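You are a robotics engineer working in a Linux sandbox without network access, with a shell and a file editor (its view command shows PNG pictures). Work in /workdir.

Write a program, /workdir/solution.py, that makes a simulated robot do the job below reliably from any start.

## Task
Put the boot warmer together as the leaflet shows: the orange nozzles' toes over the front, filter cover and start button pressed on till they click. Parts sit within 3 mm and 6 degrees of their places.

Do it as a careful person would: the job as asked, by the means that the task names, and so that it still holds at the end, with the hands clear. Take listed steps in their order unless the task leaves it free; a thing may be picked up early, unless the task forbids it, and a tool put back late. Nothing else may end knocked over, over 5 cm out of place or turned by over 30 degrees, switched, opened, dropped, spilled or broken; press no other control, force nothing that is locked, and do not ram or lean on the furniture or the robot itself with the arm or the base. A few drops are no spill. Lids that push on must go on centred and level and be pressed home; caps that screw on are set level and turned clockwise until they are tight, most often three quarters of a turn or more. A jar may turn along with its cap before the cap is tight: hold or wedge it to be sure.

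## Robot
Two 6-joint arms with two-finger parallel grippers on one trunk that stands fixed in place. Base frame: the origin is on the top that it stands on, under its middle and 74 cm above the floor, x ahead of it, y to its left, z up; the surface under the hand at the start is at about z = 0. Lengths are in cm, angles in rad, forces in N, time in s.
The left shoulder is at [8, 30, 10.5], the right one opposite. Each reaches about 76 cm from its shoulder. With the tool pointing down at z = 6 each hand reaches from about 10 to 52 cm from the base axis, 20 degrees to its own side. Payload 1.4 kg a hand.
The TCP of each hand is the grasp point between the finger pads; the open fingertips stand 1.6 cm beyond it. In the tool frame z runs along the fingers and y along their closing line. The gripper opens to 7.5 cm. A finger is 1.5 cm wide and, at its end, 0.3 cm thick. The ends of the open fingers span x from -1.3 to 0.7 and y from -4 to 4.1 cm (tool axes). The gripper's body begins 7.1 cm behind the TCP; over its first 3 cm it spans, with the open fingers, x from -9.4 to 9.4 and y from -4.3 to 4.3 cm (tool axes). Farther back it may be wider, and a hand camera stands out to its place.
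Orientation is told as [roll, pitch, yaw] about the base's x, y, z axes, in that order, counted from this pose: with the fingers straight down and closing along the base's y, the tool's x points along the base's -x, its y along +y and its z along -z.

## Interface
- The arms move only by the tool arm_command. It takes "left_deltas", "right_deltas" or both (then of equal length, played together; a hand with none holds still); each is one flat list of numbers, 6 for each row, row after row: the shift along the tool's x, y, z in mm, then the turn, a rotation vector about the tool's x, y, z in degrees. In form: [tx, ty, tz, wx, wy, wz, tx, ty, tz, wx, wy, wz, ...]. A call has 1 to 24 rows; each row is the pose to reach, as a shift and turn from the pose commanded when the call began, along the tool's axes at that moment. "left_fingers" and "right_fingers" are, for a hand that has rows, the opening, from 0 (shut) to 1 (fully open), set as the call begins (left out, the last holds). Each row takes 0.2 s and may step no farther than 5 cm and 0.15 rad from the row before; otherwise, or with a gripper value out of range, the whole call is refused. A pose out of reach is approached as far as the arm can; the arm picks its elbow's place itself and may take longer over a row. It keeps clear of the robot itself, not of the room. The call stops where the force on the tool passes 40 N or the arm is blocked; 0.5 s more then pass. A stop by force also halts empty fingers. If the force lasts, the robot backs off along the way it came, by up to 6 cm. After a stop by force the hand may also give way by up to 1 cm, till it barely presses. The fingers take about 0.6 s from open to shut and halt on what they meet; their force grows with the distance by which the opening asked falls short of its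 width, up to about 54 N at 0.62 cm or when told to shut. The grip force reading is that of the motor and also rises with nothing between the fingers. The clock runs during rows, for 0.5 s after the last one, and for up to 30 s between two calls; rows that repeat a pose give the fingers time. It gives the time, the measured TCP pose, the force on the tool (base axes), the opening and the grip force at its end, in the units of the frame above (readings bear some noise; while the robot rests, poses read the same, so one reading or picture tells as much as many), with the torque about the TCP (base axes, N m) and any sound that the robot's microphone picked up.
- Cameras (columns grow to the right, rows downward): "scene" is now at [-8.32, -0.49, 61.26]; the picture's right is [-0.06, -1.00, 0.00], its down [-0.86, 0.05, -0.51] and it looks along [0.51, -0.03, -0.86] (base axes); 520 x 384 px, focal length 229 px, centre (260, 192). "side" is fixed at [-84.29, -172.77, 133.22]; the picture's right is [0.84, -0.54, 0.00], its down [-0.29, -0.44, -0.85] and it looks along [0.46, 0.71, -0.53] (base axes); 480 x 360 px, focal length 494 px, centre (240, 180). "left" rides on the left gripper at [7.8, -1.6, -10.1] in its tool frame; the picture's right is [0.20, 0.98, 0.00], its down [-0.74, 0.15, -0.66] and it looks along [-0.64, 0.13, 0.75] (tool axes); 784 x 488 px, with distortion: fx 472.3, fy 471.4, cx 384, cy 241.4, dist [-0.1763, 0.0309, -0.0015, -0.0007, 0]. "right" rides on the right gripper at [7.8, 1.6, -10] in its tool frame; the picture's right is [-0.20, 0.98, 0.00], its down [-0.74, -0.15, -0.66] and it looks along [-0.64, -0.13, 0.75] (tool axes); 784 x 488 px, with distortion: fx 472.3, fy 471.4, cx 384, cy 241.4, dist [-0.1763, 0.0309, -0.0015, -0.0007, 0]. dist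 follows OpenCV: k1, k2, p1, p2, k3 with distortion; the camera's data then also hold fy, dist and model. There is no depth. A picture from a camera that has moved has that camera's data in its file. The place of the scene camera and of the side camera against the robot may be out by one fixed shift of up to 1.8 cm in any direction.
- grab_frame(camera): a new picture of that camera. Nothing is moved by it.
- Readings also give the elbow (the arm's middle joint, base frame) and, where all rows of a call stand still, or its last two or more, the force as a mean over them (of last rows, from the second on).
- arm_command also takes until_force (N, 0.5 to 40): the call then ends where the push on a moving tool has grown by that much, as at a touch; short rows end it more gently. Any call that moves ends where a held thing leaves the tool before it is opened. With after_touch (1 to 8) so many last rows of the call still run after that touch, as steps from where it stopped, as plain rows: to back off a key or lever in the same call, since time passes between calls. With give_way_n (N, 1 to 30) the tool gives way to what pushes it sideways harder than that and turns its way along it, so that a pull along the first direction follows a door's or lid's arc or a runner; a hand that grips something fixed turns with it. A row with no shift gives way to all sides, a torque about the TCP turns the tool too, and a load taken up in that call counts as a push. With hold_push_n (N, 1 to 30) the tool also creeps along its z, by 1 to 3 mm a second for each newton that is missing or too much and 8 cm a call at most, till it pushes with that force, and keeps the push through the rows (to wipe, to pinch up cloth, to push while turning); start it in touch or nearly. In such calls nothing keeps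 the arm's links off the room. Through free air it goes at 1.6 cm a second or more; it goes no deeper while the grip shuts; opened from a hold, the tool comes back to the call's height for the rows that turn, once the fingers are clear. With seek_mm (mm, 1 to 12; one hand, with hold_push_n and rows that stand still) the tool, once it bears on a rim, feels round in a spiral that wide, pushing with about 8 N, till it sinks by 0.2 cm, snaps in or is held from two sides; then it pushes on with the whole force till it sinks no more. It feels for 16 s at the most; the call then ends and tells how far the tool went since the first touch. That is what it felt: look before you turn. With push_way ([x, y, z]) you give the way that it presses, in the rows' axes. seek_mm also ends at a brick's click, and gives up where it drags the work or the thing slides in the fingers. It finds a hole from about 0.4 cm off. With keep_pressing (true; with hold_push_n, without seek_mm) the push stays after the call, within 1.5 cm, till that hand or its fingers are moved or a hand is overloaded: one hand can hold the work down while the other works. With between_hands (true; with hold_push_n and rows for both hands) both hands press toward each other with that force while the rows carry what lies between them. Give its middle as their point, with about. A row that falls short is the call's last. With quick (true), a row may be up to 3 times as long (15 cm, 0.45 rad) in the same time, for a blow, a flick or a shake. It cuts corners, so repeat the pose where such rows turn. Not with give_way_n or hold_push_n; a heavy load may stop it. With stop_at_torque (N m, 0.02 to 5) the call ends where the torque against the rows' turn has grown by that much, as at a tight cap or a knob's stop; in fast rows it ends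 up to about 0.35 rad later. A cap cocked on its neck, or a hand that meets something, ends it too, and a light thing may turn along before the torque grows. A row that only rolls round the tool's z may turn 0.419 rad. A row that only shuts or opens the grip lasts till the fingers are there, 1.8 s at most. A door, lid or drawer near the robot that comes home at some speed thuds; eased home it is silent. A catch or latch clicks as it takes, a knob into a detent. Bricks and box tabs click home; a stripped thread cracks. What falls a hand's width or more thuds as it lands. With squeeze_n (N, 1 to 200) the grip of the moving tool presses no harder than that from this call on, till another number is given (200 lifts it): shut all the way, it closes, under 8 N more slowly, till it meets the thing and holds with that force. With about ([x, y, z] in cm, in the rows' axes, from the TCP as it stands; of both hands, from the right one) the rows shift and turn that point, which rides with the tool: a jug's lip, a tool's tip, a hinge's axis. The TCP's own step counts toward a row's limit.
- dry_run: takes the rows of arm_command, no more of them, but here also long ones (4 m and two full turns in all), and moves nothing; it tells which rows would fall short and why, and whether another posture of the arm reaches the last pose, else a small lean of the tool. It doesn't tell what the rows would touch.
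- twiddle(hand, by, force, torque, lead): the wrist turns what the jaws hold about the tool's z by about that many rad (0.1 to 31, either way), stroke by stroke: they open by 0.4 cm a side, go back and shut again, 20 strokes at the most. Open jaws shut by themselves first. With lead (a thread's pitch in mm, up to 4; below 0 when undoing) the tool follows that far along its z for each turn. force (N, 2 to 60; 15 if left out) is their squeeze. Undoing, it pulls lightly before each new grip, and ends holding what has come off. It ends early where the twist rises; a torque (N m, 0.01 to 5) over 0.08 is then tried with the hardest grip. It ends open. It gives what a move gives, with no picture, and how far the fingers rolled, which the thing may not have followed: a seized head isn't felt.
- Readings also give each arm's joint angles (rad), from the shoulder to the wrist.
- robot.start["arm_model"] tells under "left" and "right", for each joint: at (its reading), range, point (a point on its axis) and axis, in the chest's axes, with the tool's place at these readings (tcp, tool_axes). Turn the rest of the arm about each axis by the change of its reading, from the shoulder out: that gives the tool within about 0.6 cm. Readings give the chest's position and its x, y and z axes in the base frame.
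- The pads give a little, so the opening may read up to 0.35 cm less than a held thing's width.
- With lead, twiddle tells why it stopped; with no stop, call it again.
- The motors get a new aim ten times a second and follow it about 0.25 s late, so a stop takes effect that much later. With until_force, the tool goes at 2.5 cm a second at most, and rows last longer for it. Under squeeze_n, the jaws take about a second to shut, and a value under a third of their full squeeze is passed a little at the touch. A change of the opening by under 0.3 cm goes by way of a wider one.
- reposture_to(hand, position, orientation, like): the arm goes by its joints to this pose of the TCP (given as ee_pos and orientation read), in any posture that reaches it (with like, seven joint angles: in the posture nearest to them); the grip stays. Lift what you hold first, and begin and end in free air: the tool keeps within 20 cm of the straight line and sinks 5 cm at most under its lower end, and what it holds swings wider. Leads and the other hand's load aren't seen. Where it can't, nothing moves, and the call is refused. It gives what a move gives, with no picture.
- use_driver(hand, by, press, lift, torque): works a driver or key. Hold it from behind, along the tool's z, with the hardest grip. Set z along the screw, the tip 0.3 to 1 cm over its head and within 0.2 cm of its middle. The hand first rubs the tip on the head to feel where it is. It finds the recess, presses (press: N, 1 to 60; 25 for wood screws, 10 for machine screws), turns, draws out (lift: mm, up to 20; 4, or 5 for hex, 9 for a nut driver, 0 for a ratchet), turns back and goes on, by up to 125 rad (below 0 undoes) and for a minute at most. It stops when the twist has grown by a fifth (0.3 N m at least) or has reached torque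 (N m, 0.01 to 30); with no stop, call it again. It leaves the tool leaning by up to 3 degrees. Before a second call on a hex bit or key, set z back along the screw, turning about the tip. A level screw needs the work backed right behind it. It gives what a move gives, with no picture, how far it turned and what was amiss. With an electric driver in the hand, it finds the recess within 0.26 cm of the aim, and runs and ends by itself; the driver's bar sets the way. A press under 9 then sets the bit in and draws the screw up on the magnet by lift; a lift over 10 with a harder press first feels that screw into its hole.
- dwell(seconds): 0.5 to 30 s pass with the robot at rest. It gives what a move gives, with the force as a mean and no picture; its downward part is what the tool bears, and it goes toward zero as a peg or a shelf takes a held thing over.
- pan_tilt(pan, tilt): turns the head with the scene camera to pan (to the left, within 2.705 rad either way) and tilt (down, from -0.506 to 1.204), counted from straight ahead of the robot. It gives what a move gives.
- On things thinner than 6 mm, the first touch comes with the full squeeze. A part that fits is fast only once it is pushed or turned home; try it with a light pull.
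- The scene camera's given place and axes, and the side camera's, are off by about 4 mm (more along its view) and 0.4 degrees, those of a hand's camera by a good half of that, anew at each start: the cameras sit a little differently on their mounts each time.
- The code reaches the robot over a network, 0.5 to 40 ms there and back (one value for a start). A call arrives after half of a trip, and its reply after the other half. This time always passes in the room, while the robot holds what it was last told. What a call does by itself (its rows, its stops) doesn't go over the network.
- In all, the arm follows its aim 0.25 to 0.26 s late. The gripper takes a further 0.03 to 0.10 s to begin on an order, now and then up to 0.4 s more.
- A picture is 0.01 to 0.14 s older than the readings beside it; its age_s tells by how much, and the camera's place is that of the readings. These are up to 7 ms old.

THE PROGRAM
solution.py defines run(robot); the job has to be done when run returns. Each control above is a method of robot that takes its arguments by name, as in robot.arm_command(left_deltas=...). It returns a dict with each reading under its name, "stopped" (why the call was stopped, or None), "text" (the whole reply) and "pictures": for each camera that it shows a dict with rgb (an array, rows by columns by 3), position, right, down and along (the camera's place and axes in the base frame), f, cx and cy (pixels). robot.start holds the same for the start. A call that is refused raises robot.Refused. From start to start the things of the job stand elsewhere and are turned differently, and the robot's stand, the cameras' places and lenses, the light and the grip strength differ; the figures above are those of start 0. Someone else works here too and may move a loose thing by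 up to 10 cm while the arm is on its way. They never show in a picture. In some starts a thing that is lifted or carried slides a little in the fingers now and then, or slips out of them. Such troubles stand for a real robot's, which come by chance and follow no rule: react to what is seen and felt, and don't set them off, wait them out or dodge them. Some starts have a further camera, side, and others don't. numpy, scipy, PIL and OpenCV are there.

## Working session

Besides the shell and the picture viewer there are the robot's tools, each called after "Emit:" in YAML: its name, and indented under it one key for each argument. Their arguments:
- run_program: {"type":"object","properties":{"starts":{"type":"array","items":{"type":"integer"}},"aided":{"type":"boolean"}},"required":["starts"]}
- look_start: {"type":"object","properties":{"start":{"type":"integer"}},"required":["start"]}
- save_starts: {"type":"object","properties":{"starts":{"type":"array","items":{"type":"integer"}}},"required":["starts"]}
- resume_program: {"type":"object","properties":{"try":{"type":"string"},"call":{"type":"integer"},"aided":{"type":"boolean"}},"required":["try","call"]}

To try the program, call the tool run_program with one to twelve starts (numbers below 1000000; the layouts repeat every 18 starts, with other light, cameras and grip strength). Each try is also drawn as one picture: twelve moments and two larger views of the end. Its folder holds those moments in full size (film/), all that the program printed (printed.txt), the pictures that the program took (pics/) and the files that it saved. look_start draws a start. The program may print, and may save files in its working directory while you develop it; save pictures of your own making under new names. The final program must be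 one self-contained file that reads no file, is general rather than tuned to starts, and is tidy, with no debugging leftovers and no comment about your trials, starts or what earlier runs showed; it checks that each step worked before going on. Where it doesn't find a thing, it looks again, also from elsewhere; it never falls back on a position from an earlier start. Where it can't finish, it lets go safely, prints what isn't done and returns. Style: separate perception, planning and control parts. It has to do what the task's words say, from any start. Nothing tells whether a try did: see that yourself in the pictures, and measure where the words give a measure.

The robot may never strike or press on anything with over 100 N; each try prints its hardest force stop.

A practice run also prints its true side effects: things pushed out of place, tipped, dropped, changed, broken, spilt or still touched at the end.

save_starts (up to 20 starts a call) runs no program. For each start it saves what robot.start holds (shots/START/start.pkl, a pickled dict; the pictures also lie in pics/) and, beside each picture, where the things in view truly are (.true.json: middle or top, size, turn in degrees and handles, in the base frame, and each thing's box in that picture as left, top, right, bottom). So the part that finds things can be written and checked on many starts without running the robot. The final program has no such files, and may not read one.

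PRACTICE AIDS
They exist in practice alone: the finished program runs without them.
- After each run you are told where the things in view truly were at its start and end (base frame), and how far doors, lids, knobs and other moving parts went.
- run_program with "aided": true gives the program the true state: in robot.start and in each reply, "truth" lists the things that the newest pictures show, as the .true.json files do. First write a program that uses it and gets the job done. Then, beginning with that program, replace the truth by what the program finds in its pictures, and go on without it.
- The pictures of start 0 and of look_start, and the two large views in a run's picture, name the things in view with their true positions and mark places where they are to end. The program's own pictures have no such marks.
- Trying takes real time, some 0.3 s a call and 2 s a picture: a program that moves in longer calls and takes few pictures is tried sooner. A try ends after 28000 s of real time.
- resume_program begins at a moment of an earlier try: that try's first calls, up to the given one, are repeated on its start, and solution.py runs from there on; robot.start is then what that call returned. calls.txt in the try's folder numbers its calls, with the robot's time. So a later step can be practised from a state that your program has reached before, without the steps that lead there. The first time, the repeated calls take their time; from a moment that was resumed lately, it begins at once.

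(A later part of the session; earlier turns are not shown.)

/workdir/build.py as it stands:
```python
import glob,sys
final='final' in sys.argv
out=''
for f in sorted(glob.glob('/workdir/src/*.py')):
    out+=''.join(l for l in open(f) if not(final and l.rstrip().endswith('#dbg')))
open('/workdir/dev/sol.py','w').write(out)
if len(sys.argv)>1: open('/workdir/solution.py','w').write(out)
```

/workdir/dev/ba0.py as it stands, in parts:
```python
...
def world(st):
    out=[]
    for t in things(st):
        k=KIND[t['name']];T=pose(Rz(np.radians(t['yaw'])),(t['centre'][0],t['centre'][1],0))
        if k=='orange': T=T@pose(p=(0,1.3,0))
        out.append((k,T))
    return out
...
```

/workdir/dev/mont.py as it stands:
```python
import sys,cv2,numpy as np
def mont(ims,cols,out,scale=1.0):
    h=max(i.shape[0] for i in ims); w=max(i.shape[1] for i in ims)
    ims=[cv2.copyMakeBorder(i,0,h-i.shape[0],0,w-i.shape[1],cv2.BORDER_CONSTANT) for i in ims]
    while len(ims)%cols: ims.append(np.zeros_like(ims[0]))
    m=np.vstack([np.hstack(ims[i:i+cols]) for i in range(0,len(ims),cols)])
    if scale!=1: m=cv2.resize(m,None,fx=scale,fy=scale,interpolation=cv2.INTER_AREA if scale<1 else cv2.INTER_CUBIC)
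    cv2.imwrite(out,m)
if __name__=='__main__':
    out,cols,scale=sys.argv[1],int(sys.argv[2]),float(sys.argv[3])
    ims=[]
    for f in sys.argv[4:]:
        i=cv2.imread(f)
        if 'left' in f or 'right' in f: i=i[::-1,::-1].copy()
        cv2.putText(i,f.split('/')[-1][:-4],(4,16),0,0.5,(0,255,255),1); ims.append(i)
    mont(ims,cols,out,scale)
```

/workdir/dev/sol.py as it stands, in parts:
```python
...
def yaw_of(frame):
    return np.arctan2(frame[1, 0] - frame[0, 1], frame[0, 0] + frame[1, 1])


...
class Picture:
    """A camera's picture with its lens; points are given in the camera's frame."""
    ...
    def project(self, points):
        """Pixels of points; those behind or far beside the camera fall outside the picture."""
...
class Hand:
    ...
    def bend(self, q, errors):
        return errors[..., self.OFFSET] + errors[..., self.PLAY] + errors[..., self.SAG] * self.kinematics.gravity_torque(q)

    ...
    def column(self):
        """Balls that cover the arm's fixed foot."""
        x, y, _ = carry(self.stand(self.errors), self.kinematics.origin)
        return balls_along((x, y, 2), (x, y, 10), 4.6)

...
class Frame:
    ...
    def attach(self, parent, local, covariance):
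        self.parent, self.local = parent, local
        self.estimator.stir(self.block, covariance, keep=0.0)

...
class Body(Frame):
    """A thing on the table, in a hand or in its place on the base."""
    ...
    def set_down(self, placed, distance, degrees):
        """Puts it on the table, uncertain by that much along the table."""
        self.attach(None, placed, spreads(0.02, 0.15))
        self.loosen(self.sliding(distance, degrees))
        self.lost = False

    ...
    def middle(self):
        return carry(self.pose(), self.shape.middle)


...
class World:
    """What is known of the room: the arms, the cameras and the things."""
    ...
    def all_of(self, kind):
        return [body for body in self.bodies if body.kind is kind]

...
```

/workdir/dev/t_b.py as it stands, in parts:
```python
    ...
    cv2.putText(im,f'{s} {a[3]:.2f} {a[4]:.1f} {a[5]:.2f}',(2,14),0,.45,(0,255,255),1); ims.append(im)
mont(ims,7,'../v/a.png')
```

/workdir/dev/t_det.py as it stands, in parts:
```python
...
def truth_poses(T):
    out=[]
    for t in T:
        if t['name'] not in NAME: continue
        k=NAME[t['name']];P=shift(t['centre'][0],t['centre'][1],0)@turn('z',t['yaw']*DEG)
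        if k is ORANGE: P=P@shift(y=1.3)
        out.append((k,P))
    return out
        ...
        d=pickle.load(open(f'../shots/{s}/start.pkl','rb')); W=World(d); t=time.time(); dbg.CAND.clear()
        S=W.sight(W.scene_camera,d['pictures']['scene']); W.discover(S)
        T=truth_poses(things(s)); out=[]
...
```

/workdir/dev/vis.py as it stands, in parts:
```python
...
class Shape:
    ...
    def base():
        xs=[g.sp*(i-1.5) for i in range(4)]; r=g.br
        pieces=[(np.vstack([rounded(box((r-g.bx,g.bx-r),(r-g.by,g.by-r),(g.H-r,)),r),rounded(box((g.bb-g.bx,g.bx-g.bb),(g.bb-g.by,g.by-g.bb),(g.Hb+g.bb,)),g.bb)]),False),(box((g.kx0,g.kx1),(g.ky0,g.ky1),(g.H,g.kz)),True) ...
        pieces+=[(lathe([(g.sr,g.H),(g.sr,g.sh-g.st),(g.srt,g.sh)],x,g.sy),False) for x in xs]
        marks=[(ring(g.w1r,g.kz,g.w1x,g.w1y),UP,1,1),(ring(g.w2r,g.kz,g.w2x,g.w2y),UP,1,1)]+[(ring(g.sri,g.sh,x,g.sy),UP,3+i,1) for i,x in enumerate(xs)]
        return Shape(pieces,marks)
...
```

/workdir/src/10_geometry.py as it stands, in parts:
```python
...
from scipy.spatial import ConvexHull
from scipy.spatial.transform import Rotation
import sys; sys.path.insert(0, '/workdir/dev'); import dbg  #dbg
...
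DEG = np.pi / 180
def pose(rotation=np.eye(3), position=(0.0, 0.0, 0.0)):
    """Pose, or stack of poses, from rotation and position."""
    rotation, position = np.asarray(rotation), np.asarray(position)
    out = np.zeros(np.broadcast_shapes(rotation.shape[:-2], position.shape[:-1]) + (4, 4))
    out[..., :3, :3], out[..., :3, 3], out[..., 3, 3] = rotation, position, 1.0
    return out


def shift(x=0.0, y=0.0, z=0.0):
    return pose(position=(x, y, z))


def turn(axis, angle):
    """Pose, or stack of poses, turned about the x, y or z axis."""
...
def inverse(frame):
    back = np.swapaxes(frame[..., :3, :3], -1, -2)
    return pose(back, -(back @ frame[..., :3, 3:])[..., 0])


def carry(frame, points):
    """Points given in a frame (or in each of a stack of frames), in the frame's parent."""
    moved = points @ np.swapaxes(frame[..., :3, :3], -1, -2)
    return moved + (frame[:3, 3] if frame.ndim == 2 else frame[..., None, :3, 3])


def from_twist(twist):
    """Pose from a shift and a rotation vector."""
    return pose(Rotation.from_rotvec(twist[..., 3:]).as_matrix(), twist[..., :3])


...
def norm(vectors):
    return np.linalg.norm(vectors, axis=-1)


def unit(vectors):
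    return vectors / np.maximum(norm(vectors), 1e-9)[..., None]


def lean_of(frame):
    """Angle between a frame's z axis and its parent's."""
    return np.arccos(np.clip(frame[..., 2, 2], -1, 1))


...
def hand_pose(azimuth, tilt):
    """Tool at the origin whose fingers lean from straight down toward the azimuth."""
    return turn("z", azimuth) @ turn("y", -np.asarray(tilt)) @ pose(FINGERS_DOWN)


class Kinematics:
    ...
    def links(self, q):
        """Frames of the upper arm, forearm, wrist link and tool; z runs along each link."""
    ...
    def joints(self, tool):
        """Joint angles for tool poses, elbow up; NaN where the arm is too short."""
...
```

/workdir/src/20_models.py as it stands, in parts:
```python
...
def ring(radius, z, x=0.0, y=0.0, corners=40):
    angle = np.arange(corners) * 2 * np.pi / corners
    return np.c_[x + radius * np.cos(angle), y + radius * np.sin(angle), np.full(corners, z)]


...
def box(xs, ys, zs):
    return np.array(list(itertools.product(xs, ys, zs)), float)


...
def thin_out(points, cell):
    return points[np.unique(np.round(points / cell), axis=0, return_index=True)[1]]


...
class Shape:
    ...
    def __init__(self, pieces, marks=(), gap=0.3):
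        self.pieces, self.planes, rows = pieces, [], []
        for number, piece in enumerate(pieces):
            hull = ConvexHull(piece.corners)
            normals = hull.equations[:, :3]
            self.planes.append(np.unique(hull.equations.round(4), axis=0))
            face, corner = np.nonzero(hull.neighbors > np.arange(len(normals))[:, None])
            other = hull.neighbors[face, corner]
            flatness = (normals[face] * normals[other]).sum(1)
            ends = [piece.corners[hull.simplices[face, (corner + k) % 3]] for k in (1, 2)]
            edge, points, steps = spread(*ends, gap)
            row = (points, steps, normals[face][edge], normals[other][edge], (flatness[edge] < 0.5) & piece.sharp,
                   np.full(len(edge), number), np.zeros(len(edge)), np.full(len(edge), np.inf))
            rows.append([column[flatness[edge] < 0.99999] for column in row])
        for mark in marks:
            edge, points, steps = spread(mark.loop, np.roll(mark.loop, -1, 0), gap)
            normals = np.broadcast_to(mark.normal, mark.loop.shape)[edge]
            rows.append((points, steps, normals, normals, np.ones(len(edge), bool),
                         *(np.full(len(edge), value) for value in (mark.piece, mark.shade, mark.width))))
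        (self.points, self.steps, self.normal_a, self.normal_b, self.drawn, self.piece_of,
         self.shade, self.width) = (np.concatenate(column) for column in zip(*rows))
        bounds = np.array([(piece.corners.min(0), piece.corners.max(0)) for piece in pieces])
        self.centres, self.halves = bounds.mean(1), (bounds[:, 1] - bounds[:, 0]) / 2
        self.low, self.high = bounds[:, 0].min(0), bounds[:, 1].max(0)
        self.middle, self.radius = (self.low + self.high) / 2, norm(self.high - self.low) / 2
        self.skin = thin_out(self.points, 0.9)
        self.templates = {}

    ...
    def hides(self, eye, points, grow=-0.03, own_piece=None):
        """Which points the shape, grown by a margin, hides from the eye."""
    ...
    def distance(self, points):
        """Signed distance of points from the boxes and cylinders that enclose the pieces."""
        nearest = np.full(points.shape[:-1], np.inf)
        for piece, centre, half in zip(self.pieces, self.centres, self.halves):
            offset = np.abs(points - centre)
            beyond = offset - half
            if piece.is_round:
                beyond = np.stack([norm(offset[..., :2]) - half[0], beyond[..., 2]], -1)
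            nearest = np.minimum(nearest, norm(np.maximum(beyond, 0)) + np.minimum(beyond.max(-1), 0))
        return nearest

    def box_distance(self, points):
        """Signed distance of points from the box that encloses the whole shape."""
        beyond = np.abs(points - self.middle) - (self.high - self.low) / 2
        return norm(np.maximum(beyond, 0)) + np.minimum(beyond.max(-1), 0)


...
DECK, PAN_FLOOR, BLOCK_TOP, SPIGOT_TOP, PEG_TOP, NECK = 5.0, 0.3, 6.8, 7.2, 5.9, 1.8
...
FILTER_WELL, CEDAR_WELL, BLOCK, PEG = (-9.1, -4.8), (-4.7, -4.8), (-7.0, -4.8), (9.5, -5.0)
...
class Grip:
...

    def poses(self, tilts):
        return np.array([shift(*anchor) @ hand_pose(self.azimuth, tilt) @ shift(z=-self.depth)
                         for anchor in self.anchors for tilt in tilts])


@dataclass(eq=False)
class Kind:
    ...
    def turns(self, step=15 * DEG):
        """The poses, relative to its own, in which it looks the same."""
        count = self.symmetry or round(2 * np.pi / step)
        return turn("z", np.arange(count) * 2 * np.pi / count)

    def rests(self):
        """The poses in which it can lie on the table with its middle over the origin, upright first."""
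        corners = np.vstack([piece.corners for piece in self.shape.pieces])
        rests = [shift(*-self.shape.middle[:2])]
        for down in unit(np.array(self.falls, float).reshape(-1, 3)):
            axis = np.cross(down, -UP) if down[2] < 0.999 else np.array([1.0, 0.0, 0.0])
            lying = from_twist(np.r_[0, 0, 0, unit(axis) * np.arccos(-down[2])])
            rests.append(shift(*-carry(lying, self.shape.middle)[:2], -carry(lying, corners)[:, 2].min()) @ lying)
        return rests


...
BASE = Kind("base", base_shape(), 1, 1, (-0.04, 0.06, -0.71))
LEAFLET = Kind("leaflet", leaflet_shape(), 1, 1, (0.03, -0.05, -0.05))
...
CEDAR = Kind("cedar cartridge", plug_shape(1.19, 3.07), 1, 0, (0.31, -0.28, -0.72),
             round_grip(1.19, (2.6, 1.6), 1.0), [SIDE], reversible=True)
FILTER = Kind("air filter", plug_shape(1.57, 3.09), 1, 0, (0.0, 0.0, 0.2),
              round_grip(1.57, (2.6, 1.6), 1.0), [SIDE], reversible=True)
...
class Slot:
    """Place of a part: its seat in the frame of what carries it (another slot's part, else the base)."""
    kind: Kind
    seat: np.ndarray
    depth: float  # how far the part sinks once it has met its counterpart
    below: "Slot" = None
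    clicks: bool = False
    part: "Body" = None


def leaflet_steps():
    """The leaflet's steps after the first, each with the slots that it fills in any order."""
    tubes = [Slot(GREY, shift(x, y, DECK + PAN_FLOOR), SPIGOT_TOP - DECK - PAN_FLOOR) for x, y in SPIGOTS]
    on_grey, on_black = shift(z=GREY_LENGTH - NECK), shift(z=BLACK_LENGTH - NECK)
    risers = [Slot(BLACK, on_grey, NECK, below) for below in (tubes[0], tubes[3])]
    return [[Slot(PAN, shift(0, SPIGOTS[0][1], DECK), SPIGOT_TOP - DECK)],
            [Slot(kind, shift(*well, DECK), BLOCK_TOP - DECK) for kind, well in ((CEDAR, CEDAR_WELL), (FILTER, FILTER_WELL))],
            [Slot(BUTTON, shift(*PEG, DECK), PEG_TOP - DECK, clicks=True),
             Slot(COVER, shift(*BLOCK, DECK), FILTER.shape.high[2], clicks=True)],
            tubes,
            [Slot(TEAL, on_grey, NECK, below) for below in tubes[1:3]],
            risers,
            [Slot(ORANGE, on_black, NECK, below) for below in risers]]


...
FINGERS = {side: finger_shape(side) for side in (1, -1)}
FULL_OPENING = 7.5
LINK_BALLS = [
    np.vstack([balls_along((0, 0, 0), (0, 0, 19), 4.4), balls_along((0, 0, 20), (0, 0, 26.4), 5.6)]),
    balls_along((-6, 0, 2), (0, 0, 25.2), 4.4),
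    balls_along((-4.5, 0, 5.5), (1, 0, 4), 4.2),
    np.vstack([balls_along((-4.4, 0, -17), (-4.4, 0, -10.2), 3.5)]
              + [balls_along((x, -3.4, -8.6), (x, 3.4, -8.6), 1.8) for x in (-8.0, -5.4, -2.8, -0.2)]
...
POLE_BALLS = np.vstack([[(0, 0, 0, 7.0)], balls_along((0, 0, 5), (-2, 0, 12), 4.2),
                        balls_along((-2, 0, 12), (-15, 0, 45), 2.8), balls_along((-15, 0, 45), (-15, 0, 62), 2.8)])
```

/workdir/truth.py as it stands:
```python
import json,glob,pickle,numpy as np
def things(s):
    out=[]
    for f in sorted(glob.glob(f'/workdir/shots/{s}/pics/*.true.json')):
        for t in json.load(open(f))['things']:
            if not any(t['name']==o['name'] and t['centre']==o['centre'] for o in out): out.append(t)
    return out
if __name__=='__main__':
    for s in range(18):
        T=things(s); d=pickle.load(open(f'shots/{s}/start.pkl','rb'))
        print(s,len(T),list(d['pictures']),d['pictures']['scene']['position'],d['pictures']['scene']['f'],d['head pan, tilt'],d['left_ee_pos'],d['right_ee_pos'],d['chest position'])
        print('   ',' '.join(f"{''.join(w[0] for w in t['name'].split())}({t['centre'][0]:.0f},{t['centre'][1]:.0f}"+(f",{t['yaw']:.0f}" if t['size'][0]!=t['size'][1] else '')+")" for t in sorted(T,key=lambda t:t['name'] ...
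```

```bash
cd /workdir; python3 - <<'E'
s=open('src/20_models.py').read()
s=s.replace('''        """Signed distance of points from the boxes and cylinders that enclose the pieces."""
        nearest = np.full(points.shape[:-1], np.inf)
        for piece, centre, half in zip(self.pieces, self.centres, self.halves):
''','''        """Signed distance of points from the pieces; if anything, it is told too short."""
        nearest = np.full(points.shape[:-1], np.inf)
        for piece, planes, centre, half in zip(self.pieces, self.planes, self.centres, self.halves):
''')
s=s.replace('''            nearest = np.minimum(nearest, norm(np.maximum(beyond, 0)) + np.minimum(beyond.max(-1), 0))
''','''            distance = norm(np.maximum(beyond, 0)) + np.minimum(beyond.max(-1), 0)
            if len(planes) < 12:
                distance = np.maximum(distance, (points @ planes[:, :3].T + planes[:, 3]).max(-1))
            nearest = np.minimum(nearest, distance)
''')
s=s.replace('''    def rests(self):''','''    def equivalents(self):
        """Its turns, and those upside down if it is reversible."""
        flips = [np.eye(4)] + [shift(z=self.shape.high[2]) @ turn("x", np.pi)] * self.reversible
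        return np.concatenate([flip @ self.turns() for flip in flips])

    def rests(self):''')
s=s.replace("FULL_OPENING = 7.5\n","FINGER_SKINS = {side: thin_out(shape.points[shape.piece_of < 2], 0.8) for side, shape in FINGERS.items()}\nFINGER_TIP = np.array([(x, 0.0, 1.52) for x in (-0.61, 0.62)])\nFULL_OPENING = 7.5\n")
s=s.replace('''
    def poses(self, tilts):
        return np.array([shift(*anchor) @ hand_pose(self.azimuth, tilt) @ shift(z=-self.depth)
                         for anchor in self.anchors for tilt in tilts])
''','')
s=s.replace("self.skin = thin_out(self.points, 0.9)","self.skin = thin_out(self.points, max(0.7, self.radius / 4))")
open('src/20_models.py','w').write(s)
E
cat > src/40_planning.py <<'E'


# ======================================================================================
# Planning
# ======================================================================================

STANDOFF, LIFT, HOVER = 6.5, 3.5, 2.5


@dataclass
class Grasp:
    """A grip with one anchor and one tilt of the hand."""
    tool: np.ndarray  # the tool's pose in the thing's frame
    width: float
    cost: float

    @property
    def wide(self):
        """Opening with which to reach round the thing."""
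        return min(FULL_OPENING, self.width + 2.2)

    @property
    def loose(self):
        """Opening with which to let go of it."""
        return min(FULL_OPENING, self.width + 1.3)


def grasps_of(kind, tilts):
    return [Grasp(shift(*anchor) @ hand_pose(grip.azimuth, tilt) @ shift(z=-grip.depth), grip.width,
                  0.4 * rank + 0.4 * (grip.width > 6) + 0.8 * (tilt - 12 * DEG) ** 2)
            for grip in kind.grips for rank, anchor in enumerate(grip.anchors) for tilt in tilts]


@dataclass
class Transfer:
    """One move of a part, to its slot or, where it needs another grasp first, to a pose on the table."""
    hand: Hand
    body: Body
    grasp: Grasp
    facing: np.ndarray  # the equivalent of the body's pose to which the grasp applies
    goal: np.ndarray
    slot: Slot
    cost: float

    def pick_pose(self):
        return self.body.pose() @ self.facing @ self.grasp.tool


class Planner:
    """Clearances, free paths, viewpoints and grasps, for the world as it is estimated."""

    LEAST_GAP, LEAST_SLACK = 0.3, 0.07
    JOINT_REACH = np.array([40.0, 40.0, 35.0, 22.0, 17.0, 10.0])
    FLOOR_ALLOWANCE = 0.2

    def __init__(self, world):
        self.world = world
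        self.random = np.random.default_rng(0)
        self.imagined = []

    def seat(self, slot):
        """Pose of a part in its slot."""
        if slot.below is None:
            return self.world.all_of(BASE)[0].pose() @ slot.seat
        return (slot.below.part.pose() if slot.below.part else self.seat(slot.below)) @ slot.seat

    def gaps(self, centres, radii, obstacles, cap):
        """Least distance of each row of balls from the obstacles, given as (shape, pose)."""
        least = np.full(len(centres), cap)
        middles = centres.mean(1)
        reaches = (norm(centres - middles[:, None]) + radii).max(1)
        for shape, placed in obstacles:
            back = inverse(placed)
            rows = np.nonzero(shape.box_distance(carry(back, middles)) - reaches < least)[0]
            if len(rows):
                local = carry(back, centres[rows])
                distance = shape.box_distance(local) - radii
                close = distance < least[rows, None]
                distance[close] = shape.distance(local[close]) - np.broadcast_to(radii, close.shape)[close]
                least[rows] = np.minimum(least[rows], distance.min(1))
        return least

    def clearance(self, hand, q, opening, load=None, ignore=(), cap=4.0):
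        """Least distance of the arm and its load (shape, pose in the tool) from all else, for rows of joints."""
        bodies = [body for body in self.world.bodies if body.parent is not hand and body not in ignore]
        obstacles = [(body.shape, body.pose()) for body in bodies] + self.imagined
        tool = hand.links(q)[3]
        centres, radii = hand.balls(q)
        fingers = np.vstack([np.vstack([skin, FINGER_TIP]) + (0, side * opening / 2, 0) for side, skin in FINGER_SKINS.items()])
        points = fingers if load is None else np.vstack([fingers, carry(load[1], load[0].skin)])
        points = carry(tool, points)
        upper, fore, wrist = np.cumsum([len(balls) for balls in LINK_BALLS[:3]])
        least = np.minimum((centres[..., 2] - radii).min(1), points[..., 2].min(1) + self.FLOOR_ALLOWANCE)
        for group, sizes in ((centres[:, :fore], radii[:fore]), (centres[:, fore:], radii[fore:]), (points, 0.0)):
            least = np.minimum(least, self.gaps(group, sizes, obstacles, cap))
        for leaflet in self.world.all_of(LEAFLET):
            wall = leaflet.shape.high[0] - 2
            least = np.minimum(least, wall - carry(inverse(leaflet.pose()), centres)[..., 0].max(1) - 2)
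        ends = np.concatenate([centres[:, wrist:], points[:, ::5]], 1)
        end_radii = np.r_[radii[wrist:], np.zeros(ends.shape[1] - len(radii[wrist:]))]
        own = norm(ends[:, :, None] - centres[:, None, :upper]) - end_radii[:, None] - radii[:upper]
        other = self.world.hands[1 - self.world.hands.index(hand)]
        foreign = np.vstack([POLE_BALLS, other.column(), np.column_stack(other.balls(other.q)),
                             np.r_[carry(other.pose(), np.array([-1.5, 0, -3.0])), 5.5]])
        return np.minimum.reduce([least, own.min((1, 2)) + 1.0, self.ball_gap(ends, end_radii, hand.column()) + 0.5,
                                  self.ball_gap(centres, radii, foreign) - 1.0, self.ball_gap(ends, end_radii, foreign) - 1.0])

    @staticmethod
    def ball_gap(centres, radii, balls):
        distance = cdist(centres.reshape(-1, 3), balls[:, :3]) - balls[:, 3]
        return (distance.min(1).reshape(centres.shape[:2]) - radii).min(1)

    def clearance_now(self, hand, q, cap=4.0):
        """Clearance with the present opening and load."""
        load = (hand.held.shape, hand.held.local) if hand.held else None
        return self.clearance(hand, q, hand.opening, load, cap=cap)

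    def segment(self, start, end, step=1.2):
        count = int(np.ceil(norm((end - start) * self.JOINT_REACH) / step)) + 1
        return np.linspace(start, end, max(count, 2))

    def path(self, hand, goal):
        """Corners of a free path in joint space, or None; near its ends it may be as tight as they are."""
        ends = np.array([hand.q, goal])
        room = self.clearance_now(hand, ends)
        if room[1] < 0:
            return None

        def passes(q, margin):
            away = norm((q[:, None] - ends) * self.JOINT_REACH)
            needed = np.minimum(margin, (room - 0.15 - 0.1 * np.abs(room) + 0.08 * away).min(1))
            return self.clearance_now(hand, q, margin + 0.1) >= needed

        for margin, tries in ((3.5, 120), (2.2, 300), (1.2, 900)):
            corners = self.connect(hand, ends, lambda q: passes(q, margin), tries)
            if corners is not None:
                return self.shorten(corners, lambda q: passes(q, margin))
        return None

    def connect(self, hand, ends, passes, tries):
        """Grows a random tree from either end until the two meet."""
        trees = [([end], [None]) for end in ends]

        def grow(tree, target):
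            nodes, parents = tree
            nearest = int(np.argmin(norm((np.array(nodes) - target) * self.JOINT_REACH)))
            steps = self.segment(nodes[nearest], target)[1:]
            reached = 0
            for chunk in np.split(steps, [4, 20]):
                free = passes(chunk) if len(chunk) else np.ones(0, bool)
                reached += int(np.cumprod(free).sum())
                if not free.all():
                    break
            for index in sorted({reached // 2, reached} - {0}):
                nodes.append(steps[index - 1])
                parents.append(nearest)
            return reached == len(steps)

        def branch(tree):
            nodes, parents = tree
            chain = [len(nodes) - 1]
            while parents[chain[-1]] is not None:
                chain.append(parents[chain[-1]])
            return [nodes[index] for index in chain]

        for number in range(tries):
            if grow(trees[number % 2], trees[1 - number % 2][0][-1]):
                return branch(trees[0])[::-1] + branch(trees[1])[1:]
            nodes = trees[number % 2][0]
            grow(trees[number % 2], self.sample(hand, nodes[self.random.integers(len(nodes))]))
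        return None

    def sample(self, hand, near):
        """Random joint angles, mostly with the tool raised from where it is at the given ones."""
        kinematics = hand.kinematics
        rise = self.random.normal((0, 0, 7), (3, 3, 4))
        q = kinematics.joints(shift(*rise) @ kinematics.tool(near) @ from_twist(np.r_[0, 0, 0, self.random.normal(0, 0.12, 3)]))
        if self.random.random() < 0.4 or np.isnan(q).any():
            q = near + self.random.normal((0, -0.25, 0, -0.1, 0, 0), 0.35)
        low = np.maximum(kinematics.low + self.LEAST_SLACK, [-np.inf, -0.8, 0.6, -np.inf, -np.inf, -np.inf])
        return np.clip(q, low, kinematics.high - self.LEAST_SLACK)

    def shorten(self, corners, passes):
        corners = list(corners)
        for number in range(24):
            if len(corners) == 2:
                break
            first, last = (0, len(corners) - 2) if number == 0 else np.sort(self.random.choice(len(corners) - 1, 2, replace=False))
            a, b = self.random.random(2) * (number % 2)
            start = corners[first] + a * (corners[first + 1] - corners[first])
            end = corners[last + 1] + b * (corners[last] - corners[last + 1])
            if passes(self.segment(start, end)).all():
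                corners[first + 1:last + 1] = [start, end] if number % 2 else []
        return corners

    def posture_cost(self, hand, tools):
        """Joint readings for tool poses and their awkwardness, which is infinite out of reach."""
        q = hand.joints(tools)
        slack = np.minimum(hand.kinematics.slack(q), hand.kinematics.slack(q + hand.bend(q, hand.errors)) + 0.03)
        cost = 12 * np.maximum(0.25 - slack, 0) ** 2 + 0.5 * (q[..., 4] - np.pi / 2) ** 2 + 0.1 * q[..., 5] ** 2
        cost += 1.5 * np.maximum(1.1 - q[..., 2], 0) ** 2
        return q, np.where((slack > self.LEAST_SLACK) & (q[..., 1] > -0.9), cost, np.inf)

    def viewpoint(self, hand, target, distance, side=0.0, tilt=25 * DEG, margin=3.0):
        """Joints at which the hand's camera sees a point past the fingers; side and tilt are wishes."""
        ahead = np.arctan2(*(target - hand.kinematics.origin)[1::-1])
        sides, tilts, ranges = box(np.arange(-90, 91, 15) * DEG, np.arange(-20, 61, 10) * DEG, (1.0, 1.2, 1.45)).T
        rays = np.outer(distance * ranges, unit(np.array([0.0, -0.2, 1.0])))
        tools = shift(*target) @ hand_pose(ahead + sides, tilts) @ pose(position=-carry(hand.camera.local, rays))
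        q, cost = self.posture_cost(hand, tools)
        cost += (sides - side) ** 2 + (tilts - tilt) ** 2 + ranges
        for index in np.argsort(cost)[:np.isfinite(cost).sum()]:
            eye = carry(tools[index], hand.camera.local[:3, 3])
            hidden = any(body.shape.hides(carry(inverse(body.pose()), eye), carry(inverse(body.pose()), target[None]))[0]
                         for body in self.world.bodies if norm(body.middle() - target) > body.shape.radius)
            if not hidden and self.clearance_now(hand, q[index, None], margin + 1)[0] > margin:
                return q[index]
        return None

    def station_costs(self, hand, body, grasps, poses, rise, placing):
        """Cost of taking a body from each pose (or of leaving it there) with each grasp."""
        costs = np.full((len(grasps), len(poses)), np.inf)
        for number, grasp in enumerate(grasps):
            tools = poses @ grasp.tool
            level = np.nonzero((np.abs(tools[:, 2, 1]) < 0.2) & (tools[:, 2, 2] < 0.05))[0]
            empty = [tools[level] @ shift(z=-back) for back in (0, STANDOFF / 2, STANDOFF)]
            laden = [shift(z=height) @ tools[level] for height in (rise / 2, rise)]
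            q, cost = self.posture_cost(hand, np.array(empty + laden))
            cost = cost.max(0, initial=0)
            usable = np.isfinite(cost)
            if not usable.any():
                continue
            q = q[:, usable]
            opening = grasp.loose if placing else grasp.wide
            gap = np.minimum(self.clearance(hand, q[:3].reshape(-1, 6), opening, None, [body], 1.6).reshape(3, -1).min(0),
                             self.clearance(hand, q[3:].reshape(-1, 6), grasp.width, None, [body], 1.6).reshape(2, -1).min(0))
            wide_gap = self.clearance(hand, q[2], opening, None, [body], 2.0)
            tight = 1.5 * (1.6 - gap) ** 2 + 0.3 * (2.0 - wide_gap) ** 2
            costs[number, level[usable]] = np.where(gap > self.LEAST_GAP, cost[usable] + tight, np.inf)
        return costs

    @staticmethod
    def fitting(kind, grasps):
        """The grasps in which the thing stays clear of the gripper's body."""
        balls = LINK_BALLS[3]
        return [grasp for grasp in grasps if (kind.shape.distance(carry(grasp.tool, balls[:, :3])) - balls[:, 3]).min() > 0.3]

    def slot_costs(self, body, grasps, slot):
        """Poses in which a body fills a slot, and the costs by hand, grasp and pose."""
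        poses = self.seat(slot) @ slot.kind.turns()
        return poses, np.array([self.station_costs(hand, body, grasps, poses, slot.depth + HOVER, True) for hand in self.world.hands])

    def pick_costs(self, body, grasps, placed):
        poses = placed @ body.kind.equivalents()
        return np.array([self.station_costs(hand, body, grasps, poses, LIFT, False) for hand in self.world.hands])

    def hardest_slot(self, slots, bodies):
        """The slot that would be hardest to reach once the others are filled."""
        def cost(slot):
            self.imagined = [(other.kind.shape, self.seat(other)) for other in slots if other is not slot]
            grasps = self.fitting(slot.kind, grasps_of(slot.kind, np.arange(0, 61, 15) * DEG))
            costs = self.slot_costs(next(body for body in bodies if body.kind is slot.kind), grasps, slot)[1].min(2)
            self.imagined = []
            return np.minimum(costs.min(1), 20).sum()
        return max(slots, key=cost) if len(slots) > 1 else slots[0]

    def transfer(self, bodies, slot, aversion):
        """The best next move toward filling a slot with one of the bodies; None if there is none."""
        grasps = self.fitting(slot.kind, grasps_of(slot.kind, np.arange(-30, 71, 10) * DEG))
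        goals, place = self.slot_costs(bodies[0], grasps, slot)
        options = [self.best_move(body, grasps, place, goals, slot, aversion) for body in bodies]
        best = min(options, key=lambda option: option.cost)
        if best.cost > 7:
            options += [self.detour(body, slot, aversion) for body in bodies]
            best = min(options, key=lambda option: option.cost)
        return best if np.isfinite(best.cost) else None

    def best_move(self, body, grasps, onward, goals, slot, aversion):
        """The cheapest pick, given the onward costs by hand, grasp and goal."""
        pick = self.pick_costs(body, grasps, body.pose())
        extra = [[grasp.cost + aversion(hand, body, grasp) for grasp in grasps] for hand in self.world.hands]
        total = pick.min(2) + onward.min(2) + extra
        h, g = np.unravel_index(np.argmin(total), total.shape)
        return Transfer(self.world.hands[h], body, grasps[g], body.kind.equivalents()[np.argmin(pick[h, g])],
                        goals[np.argmin(onward[h, g])], slot, total[h, g])

    def free_spots(self, body, count):
        """Places on the table with most room round them, well apart."""
        spots = box(np.arange(14, 48, 2.0), np.arange(-46, 47, 2.0), [2.0])
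        obstacles = [(other.shape, other.pose()) for other in self.world.bodies if other is not body]
        room = self.gaps(spots[:, None], np.zeros(1), obstacles, body.shape.radius + 5)
        balls = np.vstack([POLE_BALLS[:1]] + [hand.column() for hand in self.world.hands])
        room = np.minimum(room, self.ball_gap(spots[:, None], 0.0, balls) - 6)
        merit = np.where(room > min(body.shape.radius, 5) + 1.5, room - 0.04 * norm(spots - (32, 0, 0)), -np.inf)
        chosen = []
        while len(chosen) < count and np.isfinite(merit.max()):
            chosen.append(spots[np.argmax(merit)] * [1, 1, 0])
            merit[norm(spots - chosen[-1]) < 14] = -np.inf
        return chosen

    def detour(self, body, slot, aversion):
        """The first move of the cheapest way to the slot that sets the body down for a new grasp."""
        kind = body.kind
        grasps = self.fitting(kind, grasps_of(kind, np.arange(-90, 91, 15) * DEG))
        own = np.array([grasp.cost for grasp in grasps])
        rests = kind.rests() if lean_of(body.pose()) > 2.0 and not kind.reversible else kind.rests()[:1]
        stops = [shift(*spot) @ yaw @ rest for spot in self.free_spots(body, 5) for rest in rests
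                 for yaw in turn("z", np.arange(0, 360, 360 if kind.symmetry == 0 and rest is rests[0] else 30) * DEG)]
        obstacles = [(other.shape, other.pose()) for other in self.world.bodies if other is not body]
        stops = [stop for stop in stops if self.gaps(carry(stop, kind.shape.skin)[None], 0.0, obstacles, 3.0)[0] > 1.5]
        if not stops:
            return Transfer(None, body, None, None, None, None, np.inf)
        goals = (np.array(stops)[:, None] @ kind.turns()).reshape(-1, 4, 4)
        costs = np.array([self.station_costs(hand, body, grasps, goals, LIFT, False) for hand in self.world.hands])
        at_stop = costs.reshape(2, len(grasps), len(stops), -1).min(3)
        to_go = direct = self.slot_costs(body, grasps, slot)[1].min(2)
        for _ in range(2):
            from_stop = 3 + (at_stop + (to_go + own)[..., None]).min((0, 1))
            to_go = np.minimum(direct, (at_stop + from_stop).min(2))
        return self.best_move(body, grasps, costs + np.repeat(from_stop, len(kind.turns())), goals, None, aversion)
E
sed -i 's/from scipy.spatial.transform import Rotation/from scipy.spatial.distance import cdist\nfrom scipy.spatial.transform import Rotation/; /maximum_filter/d' src/10_geometry.py
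python3 build.py; cd dev; cat > t_plan.py <<'E'
from t_det import *
LEAF={0:(55,-12),1:(55,10),2:(55,7),3:(55,3),4:(55,3),5:(56,-14),6:(54,-20),7:(56,7),8:(54,-4),9:(50,-15),10:(54,20),11:(56,-6),12:(55,16),13:(51,-6),14:(49,-7),15:(55,-11),16:(56,-25),17:(55,-9)}
def park(h): return np.array([-0.45*h.kinematics.sense*(-1 if h.name=='left' else 1)*1,-0.6,1.8,0.5,np.pi/2,0])
def setup(s):
    d=pickle.load(open(f'../shots/{s}/start.pkl','rb')); W=World(d)
    for k,P in truth_poses(things(s))+[(LEAFLET,shift(*LEAF[s]))]:
        b=Body(k,W.estimator); W.bodies.append(b); b.set_down(P,.1,1)
    for h in W.hands: h.q=np.array([-0.45,-0.6,1.8,0.5,np.pi/2,0])
    return W
if __name__=='__main__':
  for s in map(int,sys.argv[1:]):
    W=setup(s); PL=Planner(W); out=[]; t0=time.time(); tp=0
    if len(W.bodies)<17: print('only',len(W.bodies))
    for step in leaflet_steps():
        slots=list(step)
        while slots:
            bodies=[b for b in W.bodies if b.parent is None and any(b.kind is sl.kind for sl in slots)]
            if not all(any(b.kind is sl.kind for b in bodies) for sl in slots): out.append('NOPART'); break
            slot=PL.hardest_slot(slots,bodies)
            T=PL.transfer([b for b in bodies if b.kind is slot.kind],slot,lambda *a:0)
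            if T is None: out.append(f'FAIL-{slot.kind.name}'); slots.remove(slot); continue
            h=T.hand; t=time.time(); q0=h.q; h.opening=T.grasp.wide; flag=''
            p=PL.path(h,h.joints(T.pick_pose()@shift(z=-STANDOFF))); flag+='' if p else '!A'
            h.q=h.joints(shift(z=LIFT)@T.pick_pose()); h.held=T.body; h.opening=T.grasp.width; T.body.attach(h,inverse(T.grasp.tool),np.eye(6))
            p=PL.path(h,h.joints(shift(z=(slot.depth+HOVER) if T.slot else LIFT)@T.goal@T.grasp.tool)); flag+='' if p else '!B'
            h.held=None; h.opening=T.grasp.loose; base=W.all_of(BASE)[0]
            if T.slot: T.body.attach(base,inverse(base.pose())@T.goal,np.eye(6)); slot.part=T.body; slots.remove(slot)
            else: T.body.set_down(T.goal,.1,1)
            h.q=h.joints(T.goal@T.grasp.tool@shift(z=-STANDOFF)); p=PL.path(h,q0); flag+='' if p else '!C'; h.q=q0; tp+=time.time()-t
            out.append(f"{slot.kind.name[:3]}{'' if T.slot else '>T'}:{h.name[0]}{np.degrees(np.arccos(-T.grasp.tool[2,2])):.0f}/{T.cost:.1f}{flag}")
    print(s,f'{time.time()-t0:.0f}s({tp:.0f})',' '.join(out),flush=True)
E
python3 t_plan.py 0 7
```

```text
0 31s(7) FAIL-drip pan FAIL-cedar cartridge FAIL-air filter sta:l0/4.3 fil:r10/2.2 gre:r20/0.0 gre:r20/0.0 gre:r20/0.1 gre:l30/0.1 tea:r40/1.7 tea:r20/2.0 bla:r30/0.8 bla:l40/0.9 ora:r40/1.3 ora>T:l0/3.8 ora:r50/0.7
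7 37s(7) dri:l10/4.5 FAIL-cedar cartridge FAIL-air filter sta:l10/4.2 fil:r30/2.7 gre:l20/0.0 gre:l20/0.1 gre:r30/0.1 gre:r20/0.1 tea:l40/1.8 tea:r40/2.0 bla:l30/0.6 bla:r30/0.6 ora:l40/0.9 ora>T:l0/5.2 ora:l50/0.5
```

```bash
cd /workdir; python3 - <<'E'
s=open('src/40_planning.py').read()
a=s.index("            empty = [tools[level]"); b=s.index("    @staticmethod\n    def fitting")
s=s[:a]+'''            empty = [tools[level] @ shift(z=-back) for back in (0, STANDOFF / 2, STANDOFF)]
            laden = [shift(z=height) @ tools[level] for height in (1.2, rise / 2 + 0.6, rise)]
            q, cost = self.posture_cost(hand, np.array(empty + laden))
            cost = cost.max(0, initial=0)
            usable = np.isfinite(cost)
            if not usable.any():
                continue
            opening = (grasp.loose if placing else grasp.wide) + 0.4
            gaps = self.clearance(hand, q[:, usable].reshape(-1, 6), opening, None, [body], 2.5).reshape(6, -1)
            tight = 2.5 * np.maximum(1.3 - gaps[1:].min(0), 0) ** 2 + 0.3 * (2.5 - gaps[2]) ** 2
            costs[number, level[usable]] = np.where(gaps.min(0) > self.LEAST_GAP, cost[usable] + tight, np.inf)
        return costs

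'''+s[b:]
s=s.replace("LEAST_GAP, LEAST_SLACK = 0.3, 0.07","LEAST_GAP, LEAST_SLACK = 0.15, 0.07").replace("    FLOOR_ALLOWANCE = 0.2\n","").replace(" + self.FLOOR_ALLOWANCE","")
s=s.replace("poses = self.seat(slot) @ slot.kind.turns()","poses = self.seat(slot) @ shift(z=slot.drop) @ slot.kind.turns()")
open('src/40_planning.py','w').write(s)
s=open('src/20_models.py').read()
s=s.replace("    clicks: bool = False\n","    drop: float = 0.0  # how far above its seat it is let go\n    clicks: bool = False\n")
s=s.replace("[Slot(kind, shift(*well, DECK), BLOCK_TOP - DECK) for kind, well in ((CEDAR, CEDAR_WELL), (FILTER, FILTER_WELL))],","[Slot(kind, shift(*well, DECK), BLOCK_TOP - DECK, drop=0.4)\n             for kind, well in ((CEDAR, CEDAR_WELL), (FILTER, FILTER_WELL))],")
s=s.replace("(2.6, 1.6), 1.0)","(2.45, 1.6), 1.0)")
open('src/20_models.py','w').write(s)
E
python3 build.py; cd dev; sed -i 's/inverse(base.pose())@T.goal,/inverse(base.pose())@T.goal@shift(z=-slot.drop),/' t_plan.py; (python3 t_plan.py 0 1 2 3 4 5 6 7 8 > p0.txt 2>&1 &  python3 t_plan.py 9 10 11 12 13 14 15 16 17 > p1.txt 2>&1; wait); cat p0.txt p1.txt
```

```text
0 22s(8) dri:r20/0.2 ced:r20/0.0 air:r20/0.0 fil:r20/0.2 sta:l10/0.3 gre:r20/0.0 gre:r20/0.0 gre:r20/0.1 gre:l30/0.1 tea:r20/0.2 tea:r40/0.2 bla:r30/0.4 bla:l40/0.5 ora:r40/1.3 ora>T:l0/3.8 ora:r50/0.7
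1 27s(11) dri:l10/0.0 air:l20/0.0 ced:l30/0.7 fil>T:r15/3.1 fil:l10/0.0 sta:l10/0.0 gre:l20/0.0 gre:l20/0.0 gre:l20/0.0 gre:r30/0.1 tea:l30/0.1 tea:l20/0.1 bla:l30/0.2 bla:r40/0.5 ora:l40/1.2 ora>T:l0/5.2 ora:r50/0.9
2 25s(9) dri:r10/0.1 air:r20/0.0 ced:r10/0.0 fil:r10/0.1 sta:l10/0.0 gre:l20/0.0 gre:r20/0.0 gre:r20/0.0 gre:l20/0.1 tea:r30/0.1 tea:l20/0.1 bla:l30/0.1 bla:r30/0.1 ora:r50/0.7 ora>T:l0/4.2 ora:l40/0.6
3 43s(21) dri:l10/0.0 ced:r20/0.0 air:l20/0.0 fil>T:r15/3.1 fil:l20/0.0 sta:l10/0.0 gre:r20/0.0 gre:r20/0.0 gre:l20/0.0 gre:l20/0.3 tea:l30/0.1 tea:r30/0.1 bla:r30/0.1 bla:l30/0.2 ora>T:r0/4.1 ora:l50/0.5 ora>T:l15/4.0 ora:l40/0.6
4 22s(7) FAIL-drip pan air:l10/0.0 ced:r30/0.1 fil>T:r0/3.3 fil:l20/0.2 sta:l20/0.0 gre:l20/0.0 gre:l20/0.1 gre:r40/0.2 gre:r30/0.1 tea:l30/0.1 tea:r40/0.2 bla:l30/0.1 bla:r40/0.2 ora:l60/1.0 ora>T:l0/4.3 ora:r50/0.8
5 26s(9) dri:r10/0.9 ced:r30/0.4 air:r20/0.2 fil:r10/0.0 sta:r20/0.1 gre:r20/0.0 gre:r20/0.0 gre:r20/0.1 gre:l30/0.1 tea:r30/0.1 tea:l40/0.2 bla:l40/0.2 bla:r30/0.2 ora>T:l0/4.6 ora:r40/0.9 ora>T:r15/5.1 ora:l50/1.5
6 21s(8) dri:l10/0.0 ced:r10/0.1 air:r10/0.0 fil:r0/0.3 sta:l10/0.0 gre:l20/0.0 gre:r20/0.0 gre:l20/0.0 gre:l40/1.0 tea:l30/0.1 tea:l30/0.2 bla:l40/0.2 bla:r30/0.1 ora:r60/1.1 ora:l40/1.6
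7 25s(8) dri:l20/0.2 air:l20/0.0 ced:r20/0.2 fil:r30/0.6 sta:l20/0.0 gre:l20/0.0 gre:l20/0.1 gre:l20/0.1 gre:l30/0.3 tea:l30/0.3 tea:r30/0.2 bla:l30/0.1 bla:r30/0.1 ora:l40/0.9 ora>T:l0/4.9 ora:l50/0.8
8 27s(9) dri:l10/0.0 air:r20/0.0 ced:r20/0.0 fil:r20/0.3 sta:l10/0.0 gre:l20/0.0 gre:l20/0.0 gre:l20/0.0 gre:l20/0.0 tea:l20/0.3 tea:r20/0.2 bla:l30/0.3 bla:r30/0.1 ora:r50/0.5 ora>T:l0/4.3 ora:l40/0.5
9 33s(16) dri:l30/0.4 air:r10/0.1 ced:r30/0.3 fil:r10/0.1 sta:l30/0.3 gre:r20/0.0 gre:r20/0.1 gre:l30/0.2 gre:l20/0.4 tea:r30/0.2 tea:r40/0.4 bla:r30/0.1 bla:l30/0.1 ora>T:r0/4.0 ora:r40/0.7 ora:r50/0.6
10 26s(9) dri:l0/0.4 air:r20/0.0 ced:r40/0.8 fil:r20/0.1 sta:l10/0.0 gre:l20/0.0 gre:l20/0.0 gre:l30/0.1 gre:r20/0.0 tea:l30/0.1 tea:l30/0.1 bla:l20/0.3 bla:r30/0.1 ora>T:r15/3.7 ora:l50/0.8 ora>T:l15/4.9 ora:r40/1.1
11 21s(7) dri:r20/0.2 ced:r20/0.0 air:r20/0.1 fil:r10/0.3 sta:l20/0.4 gre:r20/0.0 gre:l30/0.1 gre:l20/0.0 gre:r30/0.3 tea:r30/0.1 tea:l30/0.1 bla:r30/0.1 bla:l30/0.1 ora:r50/0.7 ora>T:r0/4.0 ora:r40/0.8
12 28s(9) dri:l10/1.4 air:l10/0.0 ced:l10/0.0 fil:r50/0.4 sta:l10/0.0 gre:l20/0.0 gre:l20/0.1 gre:l20/0.1 gre:l40/0.4 tea:l20/0.1 tea:r50/0.4 bla:l30/0.1 bla:l30/1.2 ora>T:r15/3.8 ora:l40/0.6 ora>T:l15/4.6 ora:l50/1.5
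13 29s(9) dri:l40/2.7 air:l20/0.1 ced:r10/0.0 fil:r10/0.1 sta:l20/0.1 gre:r20/0.0 gre:l20/0.0 gre:r20/0.1 gre:l20/0.0 tea:l40/0.3 tea:r30/0.7 bla:r20/0.3 bla:l30/0.1 ora>T:l0/3.6 ora:r50/0.5 ora>T:r15/4.0 ora:l60/1.0
14 21s(8) dri:l20/0.2 ced:r10/0.0 air:r10/0.8 fil:r10/0.3 sta:r20/0.0 gre:r20/0.0 gre:r20/0.0 gre:l20/0.0 gre:l20/0.0 tea:l30/0.2 tea:r20/0.7 bla:r20/0.3 bla:l30/0.1 ora:r50/1.0 ora:r40/1.4
15 29s(9) dri:l40/0.8 ced:r10/0.0 air:r10/0.0 fil:r10/0.1 sta:r30/0.2 gre:r20/0.0 gre:r20/0.0 gre:r20/0.1 gre:l40/0.2 tea:r30/0.1 tea:r30/0.8 bla:r30/0.1 bla:r30/0.4 ora>T:r0/4.1 ora:r40/0.7 ora>T:l0/4.6 ora:r60/1.5
16 310s(299) FAIL-drip pan ced:r20/0.6!A!B!C air:r20/0.7!A!B!C sta:r40/3.0!A!C fil:r20/3.5!A!B!C gre:r40/1.0!A!B!C gre:r60/1.3!A!C gre:r50/1.7!A!B!C FAIL-grey tube tea:r30/0.6!A!C tea:r30/1.5!A!B!C bla:r30/1.1!A!B!C bla:r30/0.5!A!B!C ora:r40/2.8!A!B!C ora>T:l0/4.2 ora:r40/0.9!A!C
17 22s(7) dri:r10/0.1 ced:r10/0.0 air:r20/0.0 fil:r10/0.1 sta:l20/0.0 gre:r20/0.0 gre:r20/0.0 gre:r20/0.0 gre:l30/0.2 tea:l50/0.4 tea:r40/0.4 bla:r30/0.2 bla:l40/0.2 ora>T:r15/4.2 ora:r40/1.1 ora>T:l0/4.5 ora:l50/0.9
```

```bash
cd /workdir/dev; cat > t_p2.py <<'E'
from t_plan import *
for s in (16,4):
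    W=setup(s); PL=Planner(W)
    print([(b.kind.name[:4],*np.round(b.pose()[:2,3]).tolist(),round(np.degrees(yaw_of(b.pose())))) for b in W.bodies])
    for h in W.hands:
        print(h.name,PL.clearance_now(h,h.q[None]),[(b.kind.name,round(float(PL.gaps(h.balls(h.q[None])[0],h.balls(h.q[None])[1],[(b.shape,b.pose())],4.)[0]),1)) for b in W.bodies if PL.gaps(h.balls(h.q[None])[0],h.balls(h.q[None])[1],[(b.shape,b.pose())],4.)[0]<4])
    pan=W.all_of(PAN)[0]; G=grasps_of(PAN,np.arange(-30,71,10)*DEG)
    print(np.round(PL.pick_costs(pan,G,pan.pose()).transpose(0,2,1),1)); print(np.round(PL.slot_costs(pan,G,leaflet_steps()[0][0])[1].transpose(0,2,1),1))
E
python3 t_p2.py
```

```text
[('base', 39.0, -23.0, -86), ('drip', 38.0, -3.0, 0), ('grey', 46.0, 8.0, -54), ('grey', 53.0, 19.0, 24), ('grey', 49.0, -50.0, 95), ('grey', 14.0, -33.0, 85), ('blac', 8.0, -9.0, 59), ('oran', 28.0, 4.0, 152), ('teal', 37.0, 13.0, -71), ('blac', 12.0, -47.0, -78), ('oran', 30.0, -53.0, -78), ('teal', 37.0, -44.0, -89), ('air ', 20.0, -45.0, 9), ('ceda', 25.0, -60.0, -38), ('filt', 42.0, -59.0, -25), ('star', 36.0, 20.0, -53), ('leaf', 56.0, -25.0, 0)]
left [4.] []
right [0.94575704] [('grey tube', 0.9)]
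[[[inf inf inf inf inf inf inf inf inf inf inf]
  [inf inf inf inf inf inf inf inf inf inf inf]]

 [[inf inf inf inf inf inf inf inf inf inf inf]
  [inf inf inf inf inf inf inf inf inf inf inf]]]
[[[inf inf inf inf inf inf inf inf inf inf inf]
  [inf inf inf inf inf inf inf inf inf inf inf]]

 [[4.1 2.5 1.7 1.3 inf inf inf inf inf inf inf]
  [inf inf inf 0.9 1.  1.3 inf inf inf inf inf]]]
[('base', 40.0, 7.0, -91), ('drip', 38.0, 28.0, 0), ('grey', 48.0, 36.0, 42), ('grey', 22.0, 20.0, -11), ('grey', 43.0, -14.0, 71), ('grey', 29.0, -39.0, -124), ('blac', 55.0, 51.0, 37), ('oran', 23.0, 36.0, -113), ('teal', 37.0, 35.0, -92), ('blac', 45.0, -39.0, 28), ('oran', 43.0, -24.0, -50), ('teal', 34.0, -16.0, -18), ('air ', 18.0, -8.0, -123), ('ceda', 58.0, -26.0, -9), ('filt', 19.0, -26.0, -24), ('star', 32.0, 43.0, -78), ('leaf', 55.0, 3.0, 0)]
left [4.] []
right [4.] []
[[[inf inf inf inf inf inf inf inf inf inf inf]
  [inf inf inf inf inf inf inf inf inf inf inf]]

 [[inf inf inf inf inf inf inf inf inf inf inf]
  [inf inf inf inf inf inf inf inf inf inf inf]]]
[[[inf inf inf inf inf 0.3 0.3 0.4 inf inf inf]
  [0.5 0.5 0.6 inf inf inf inf inf inf inf inf]]

 [[inf inf inf inf inf inf inf inf inf inf inf]
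  [inf inf inf inf inf inf inf 0.2 inf inf inf]]]
```

```bash
cd /workdir/dev; cat > t_p3.py <<'E'
from t_det import *
from mont import mont
near=[]
for s in range(18):
    for k,P in truth_poses(things(s)):
        for y in(30,-30):
            d=float(k.shape.distance(carry(inverse(P),np.array([[6,y,1.0]])))[0])
            if d<10: near.append((round(d,1),s,k.name,P[:2,3].round().tolist()))
print(sorted(near))
ims=[]
for s,c,y in((16,'scene',-30),(16,'side',-30),(5,'side',-30),(3,'side',30),(2,'side',-30),(4,'side',-30),(1,'side',30),(12,'side',30)):
    d=pickle.load(open(f'../shots/{s}/start.pkl','rb'))
    if c not in d['pictures']: continue
    P=Picture(d['pictures'][c]); X=carry(inverse(P.stated_pose),np.array([8,y,8.])); u=P.project(X); r=16*P.focal[0]/X[2]; k=150/r
    M=np.array([[k,0,150-k*u[0]],[0,k,150-k*u[1]]]); im=cv2.warpAffine(((P.rgb[...,::-1]/255)**.6*255).astype('uint8'),M,(300,300),flags=cv2.INTER_CUBIC)
    for z in(0,7,10.5):
        for p in P.project(carry(inverse(P.stated_pose),ring(4,z,6,y))): cv2.circle(im,tuple((M@[*p,1]).astype(int)),1,(0,0,255),-1)
    cv2.putText(im,f'{s}',(2,14),0,.5,(0,255,255),1); ims.append(im)
mont(ims,4,'../v/a.png')
E
python3 t_p3.py
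```

```text
[(7.0, 16, 'grey tube', [14.0, -33.0]), (7.7, 14, 'air filter', [13.0, -24.0]), (8.0, 5, 'base', [28.0, -21.0]), (8.5, 4, 'filter cover', [19.0, -26.0]), (8.7, 10, 'drip pan', [27.0, 37.0]), (8.8, 9, 'grey tube', [17.0, 31.0]), (9.0, 7, 'orange nozzle', [19.0, 35.0]), (9.5, 3, 'grey tube', [17.0, 26.0]), (9.5, 13, 'drip pan', [20.0, 18.0]), (9.7, 9, 'air filter', [16.0, -25.0]), (9.9, 11, 'drip pan', [16.0, -8.0]), (9.9, 17, 'base', [29.0, -15.0])]
```

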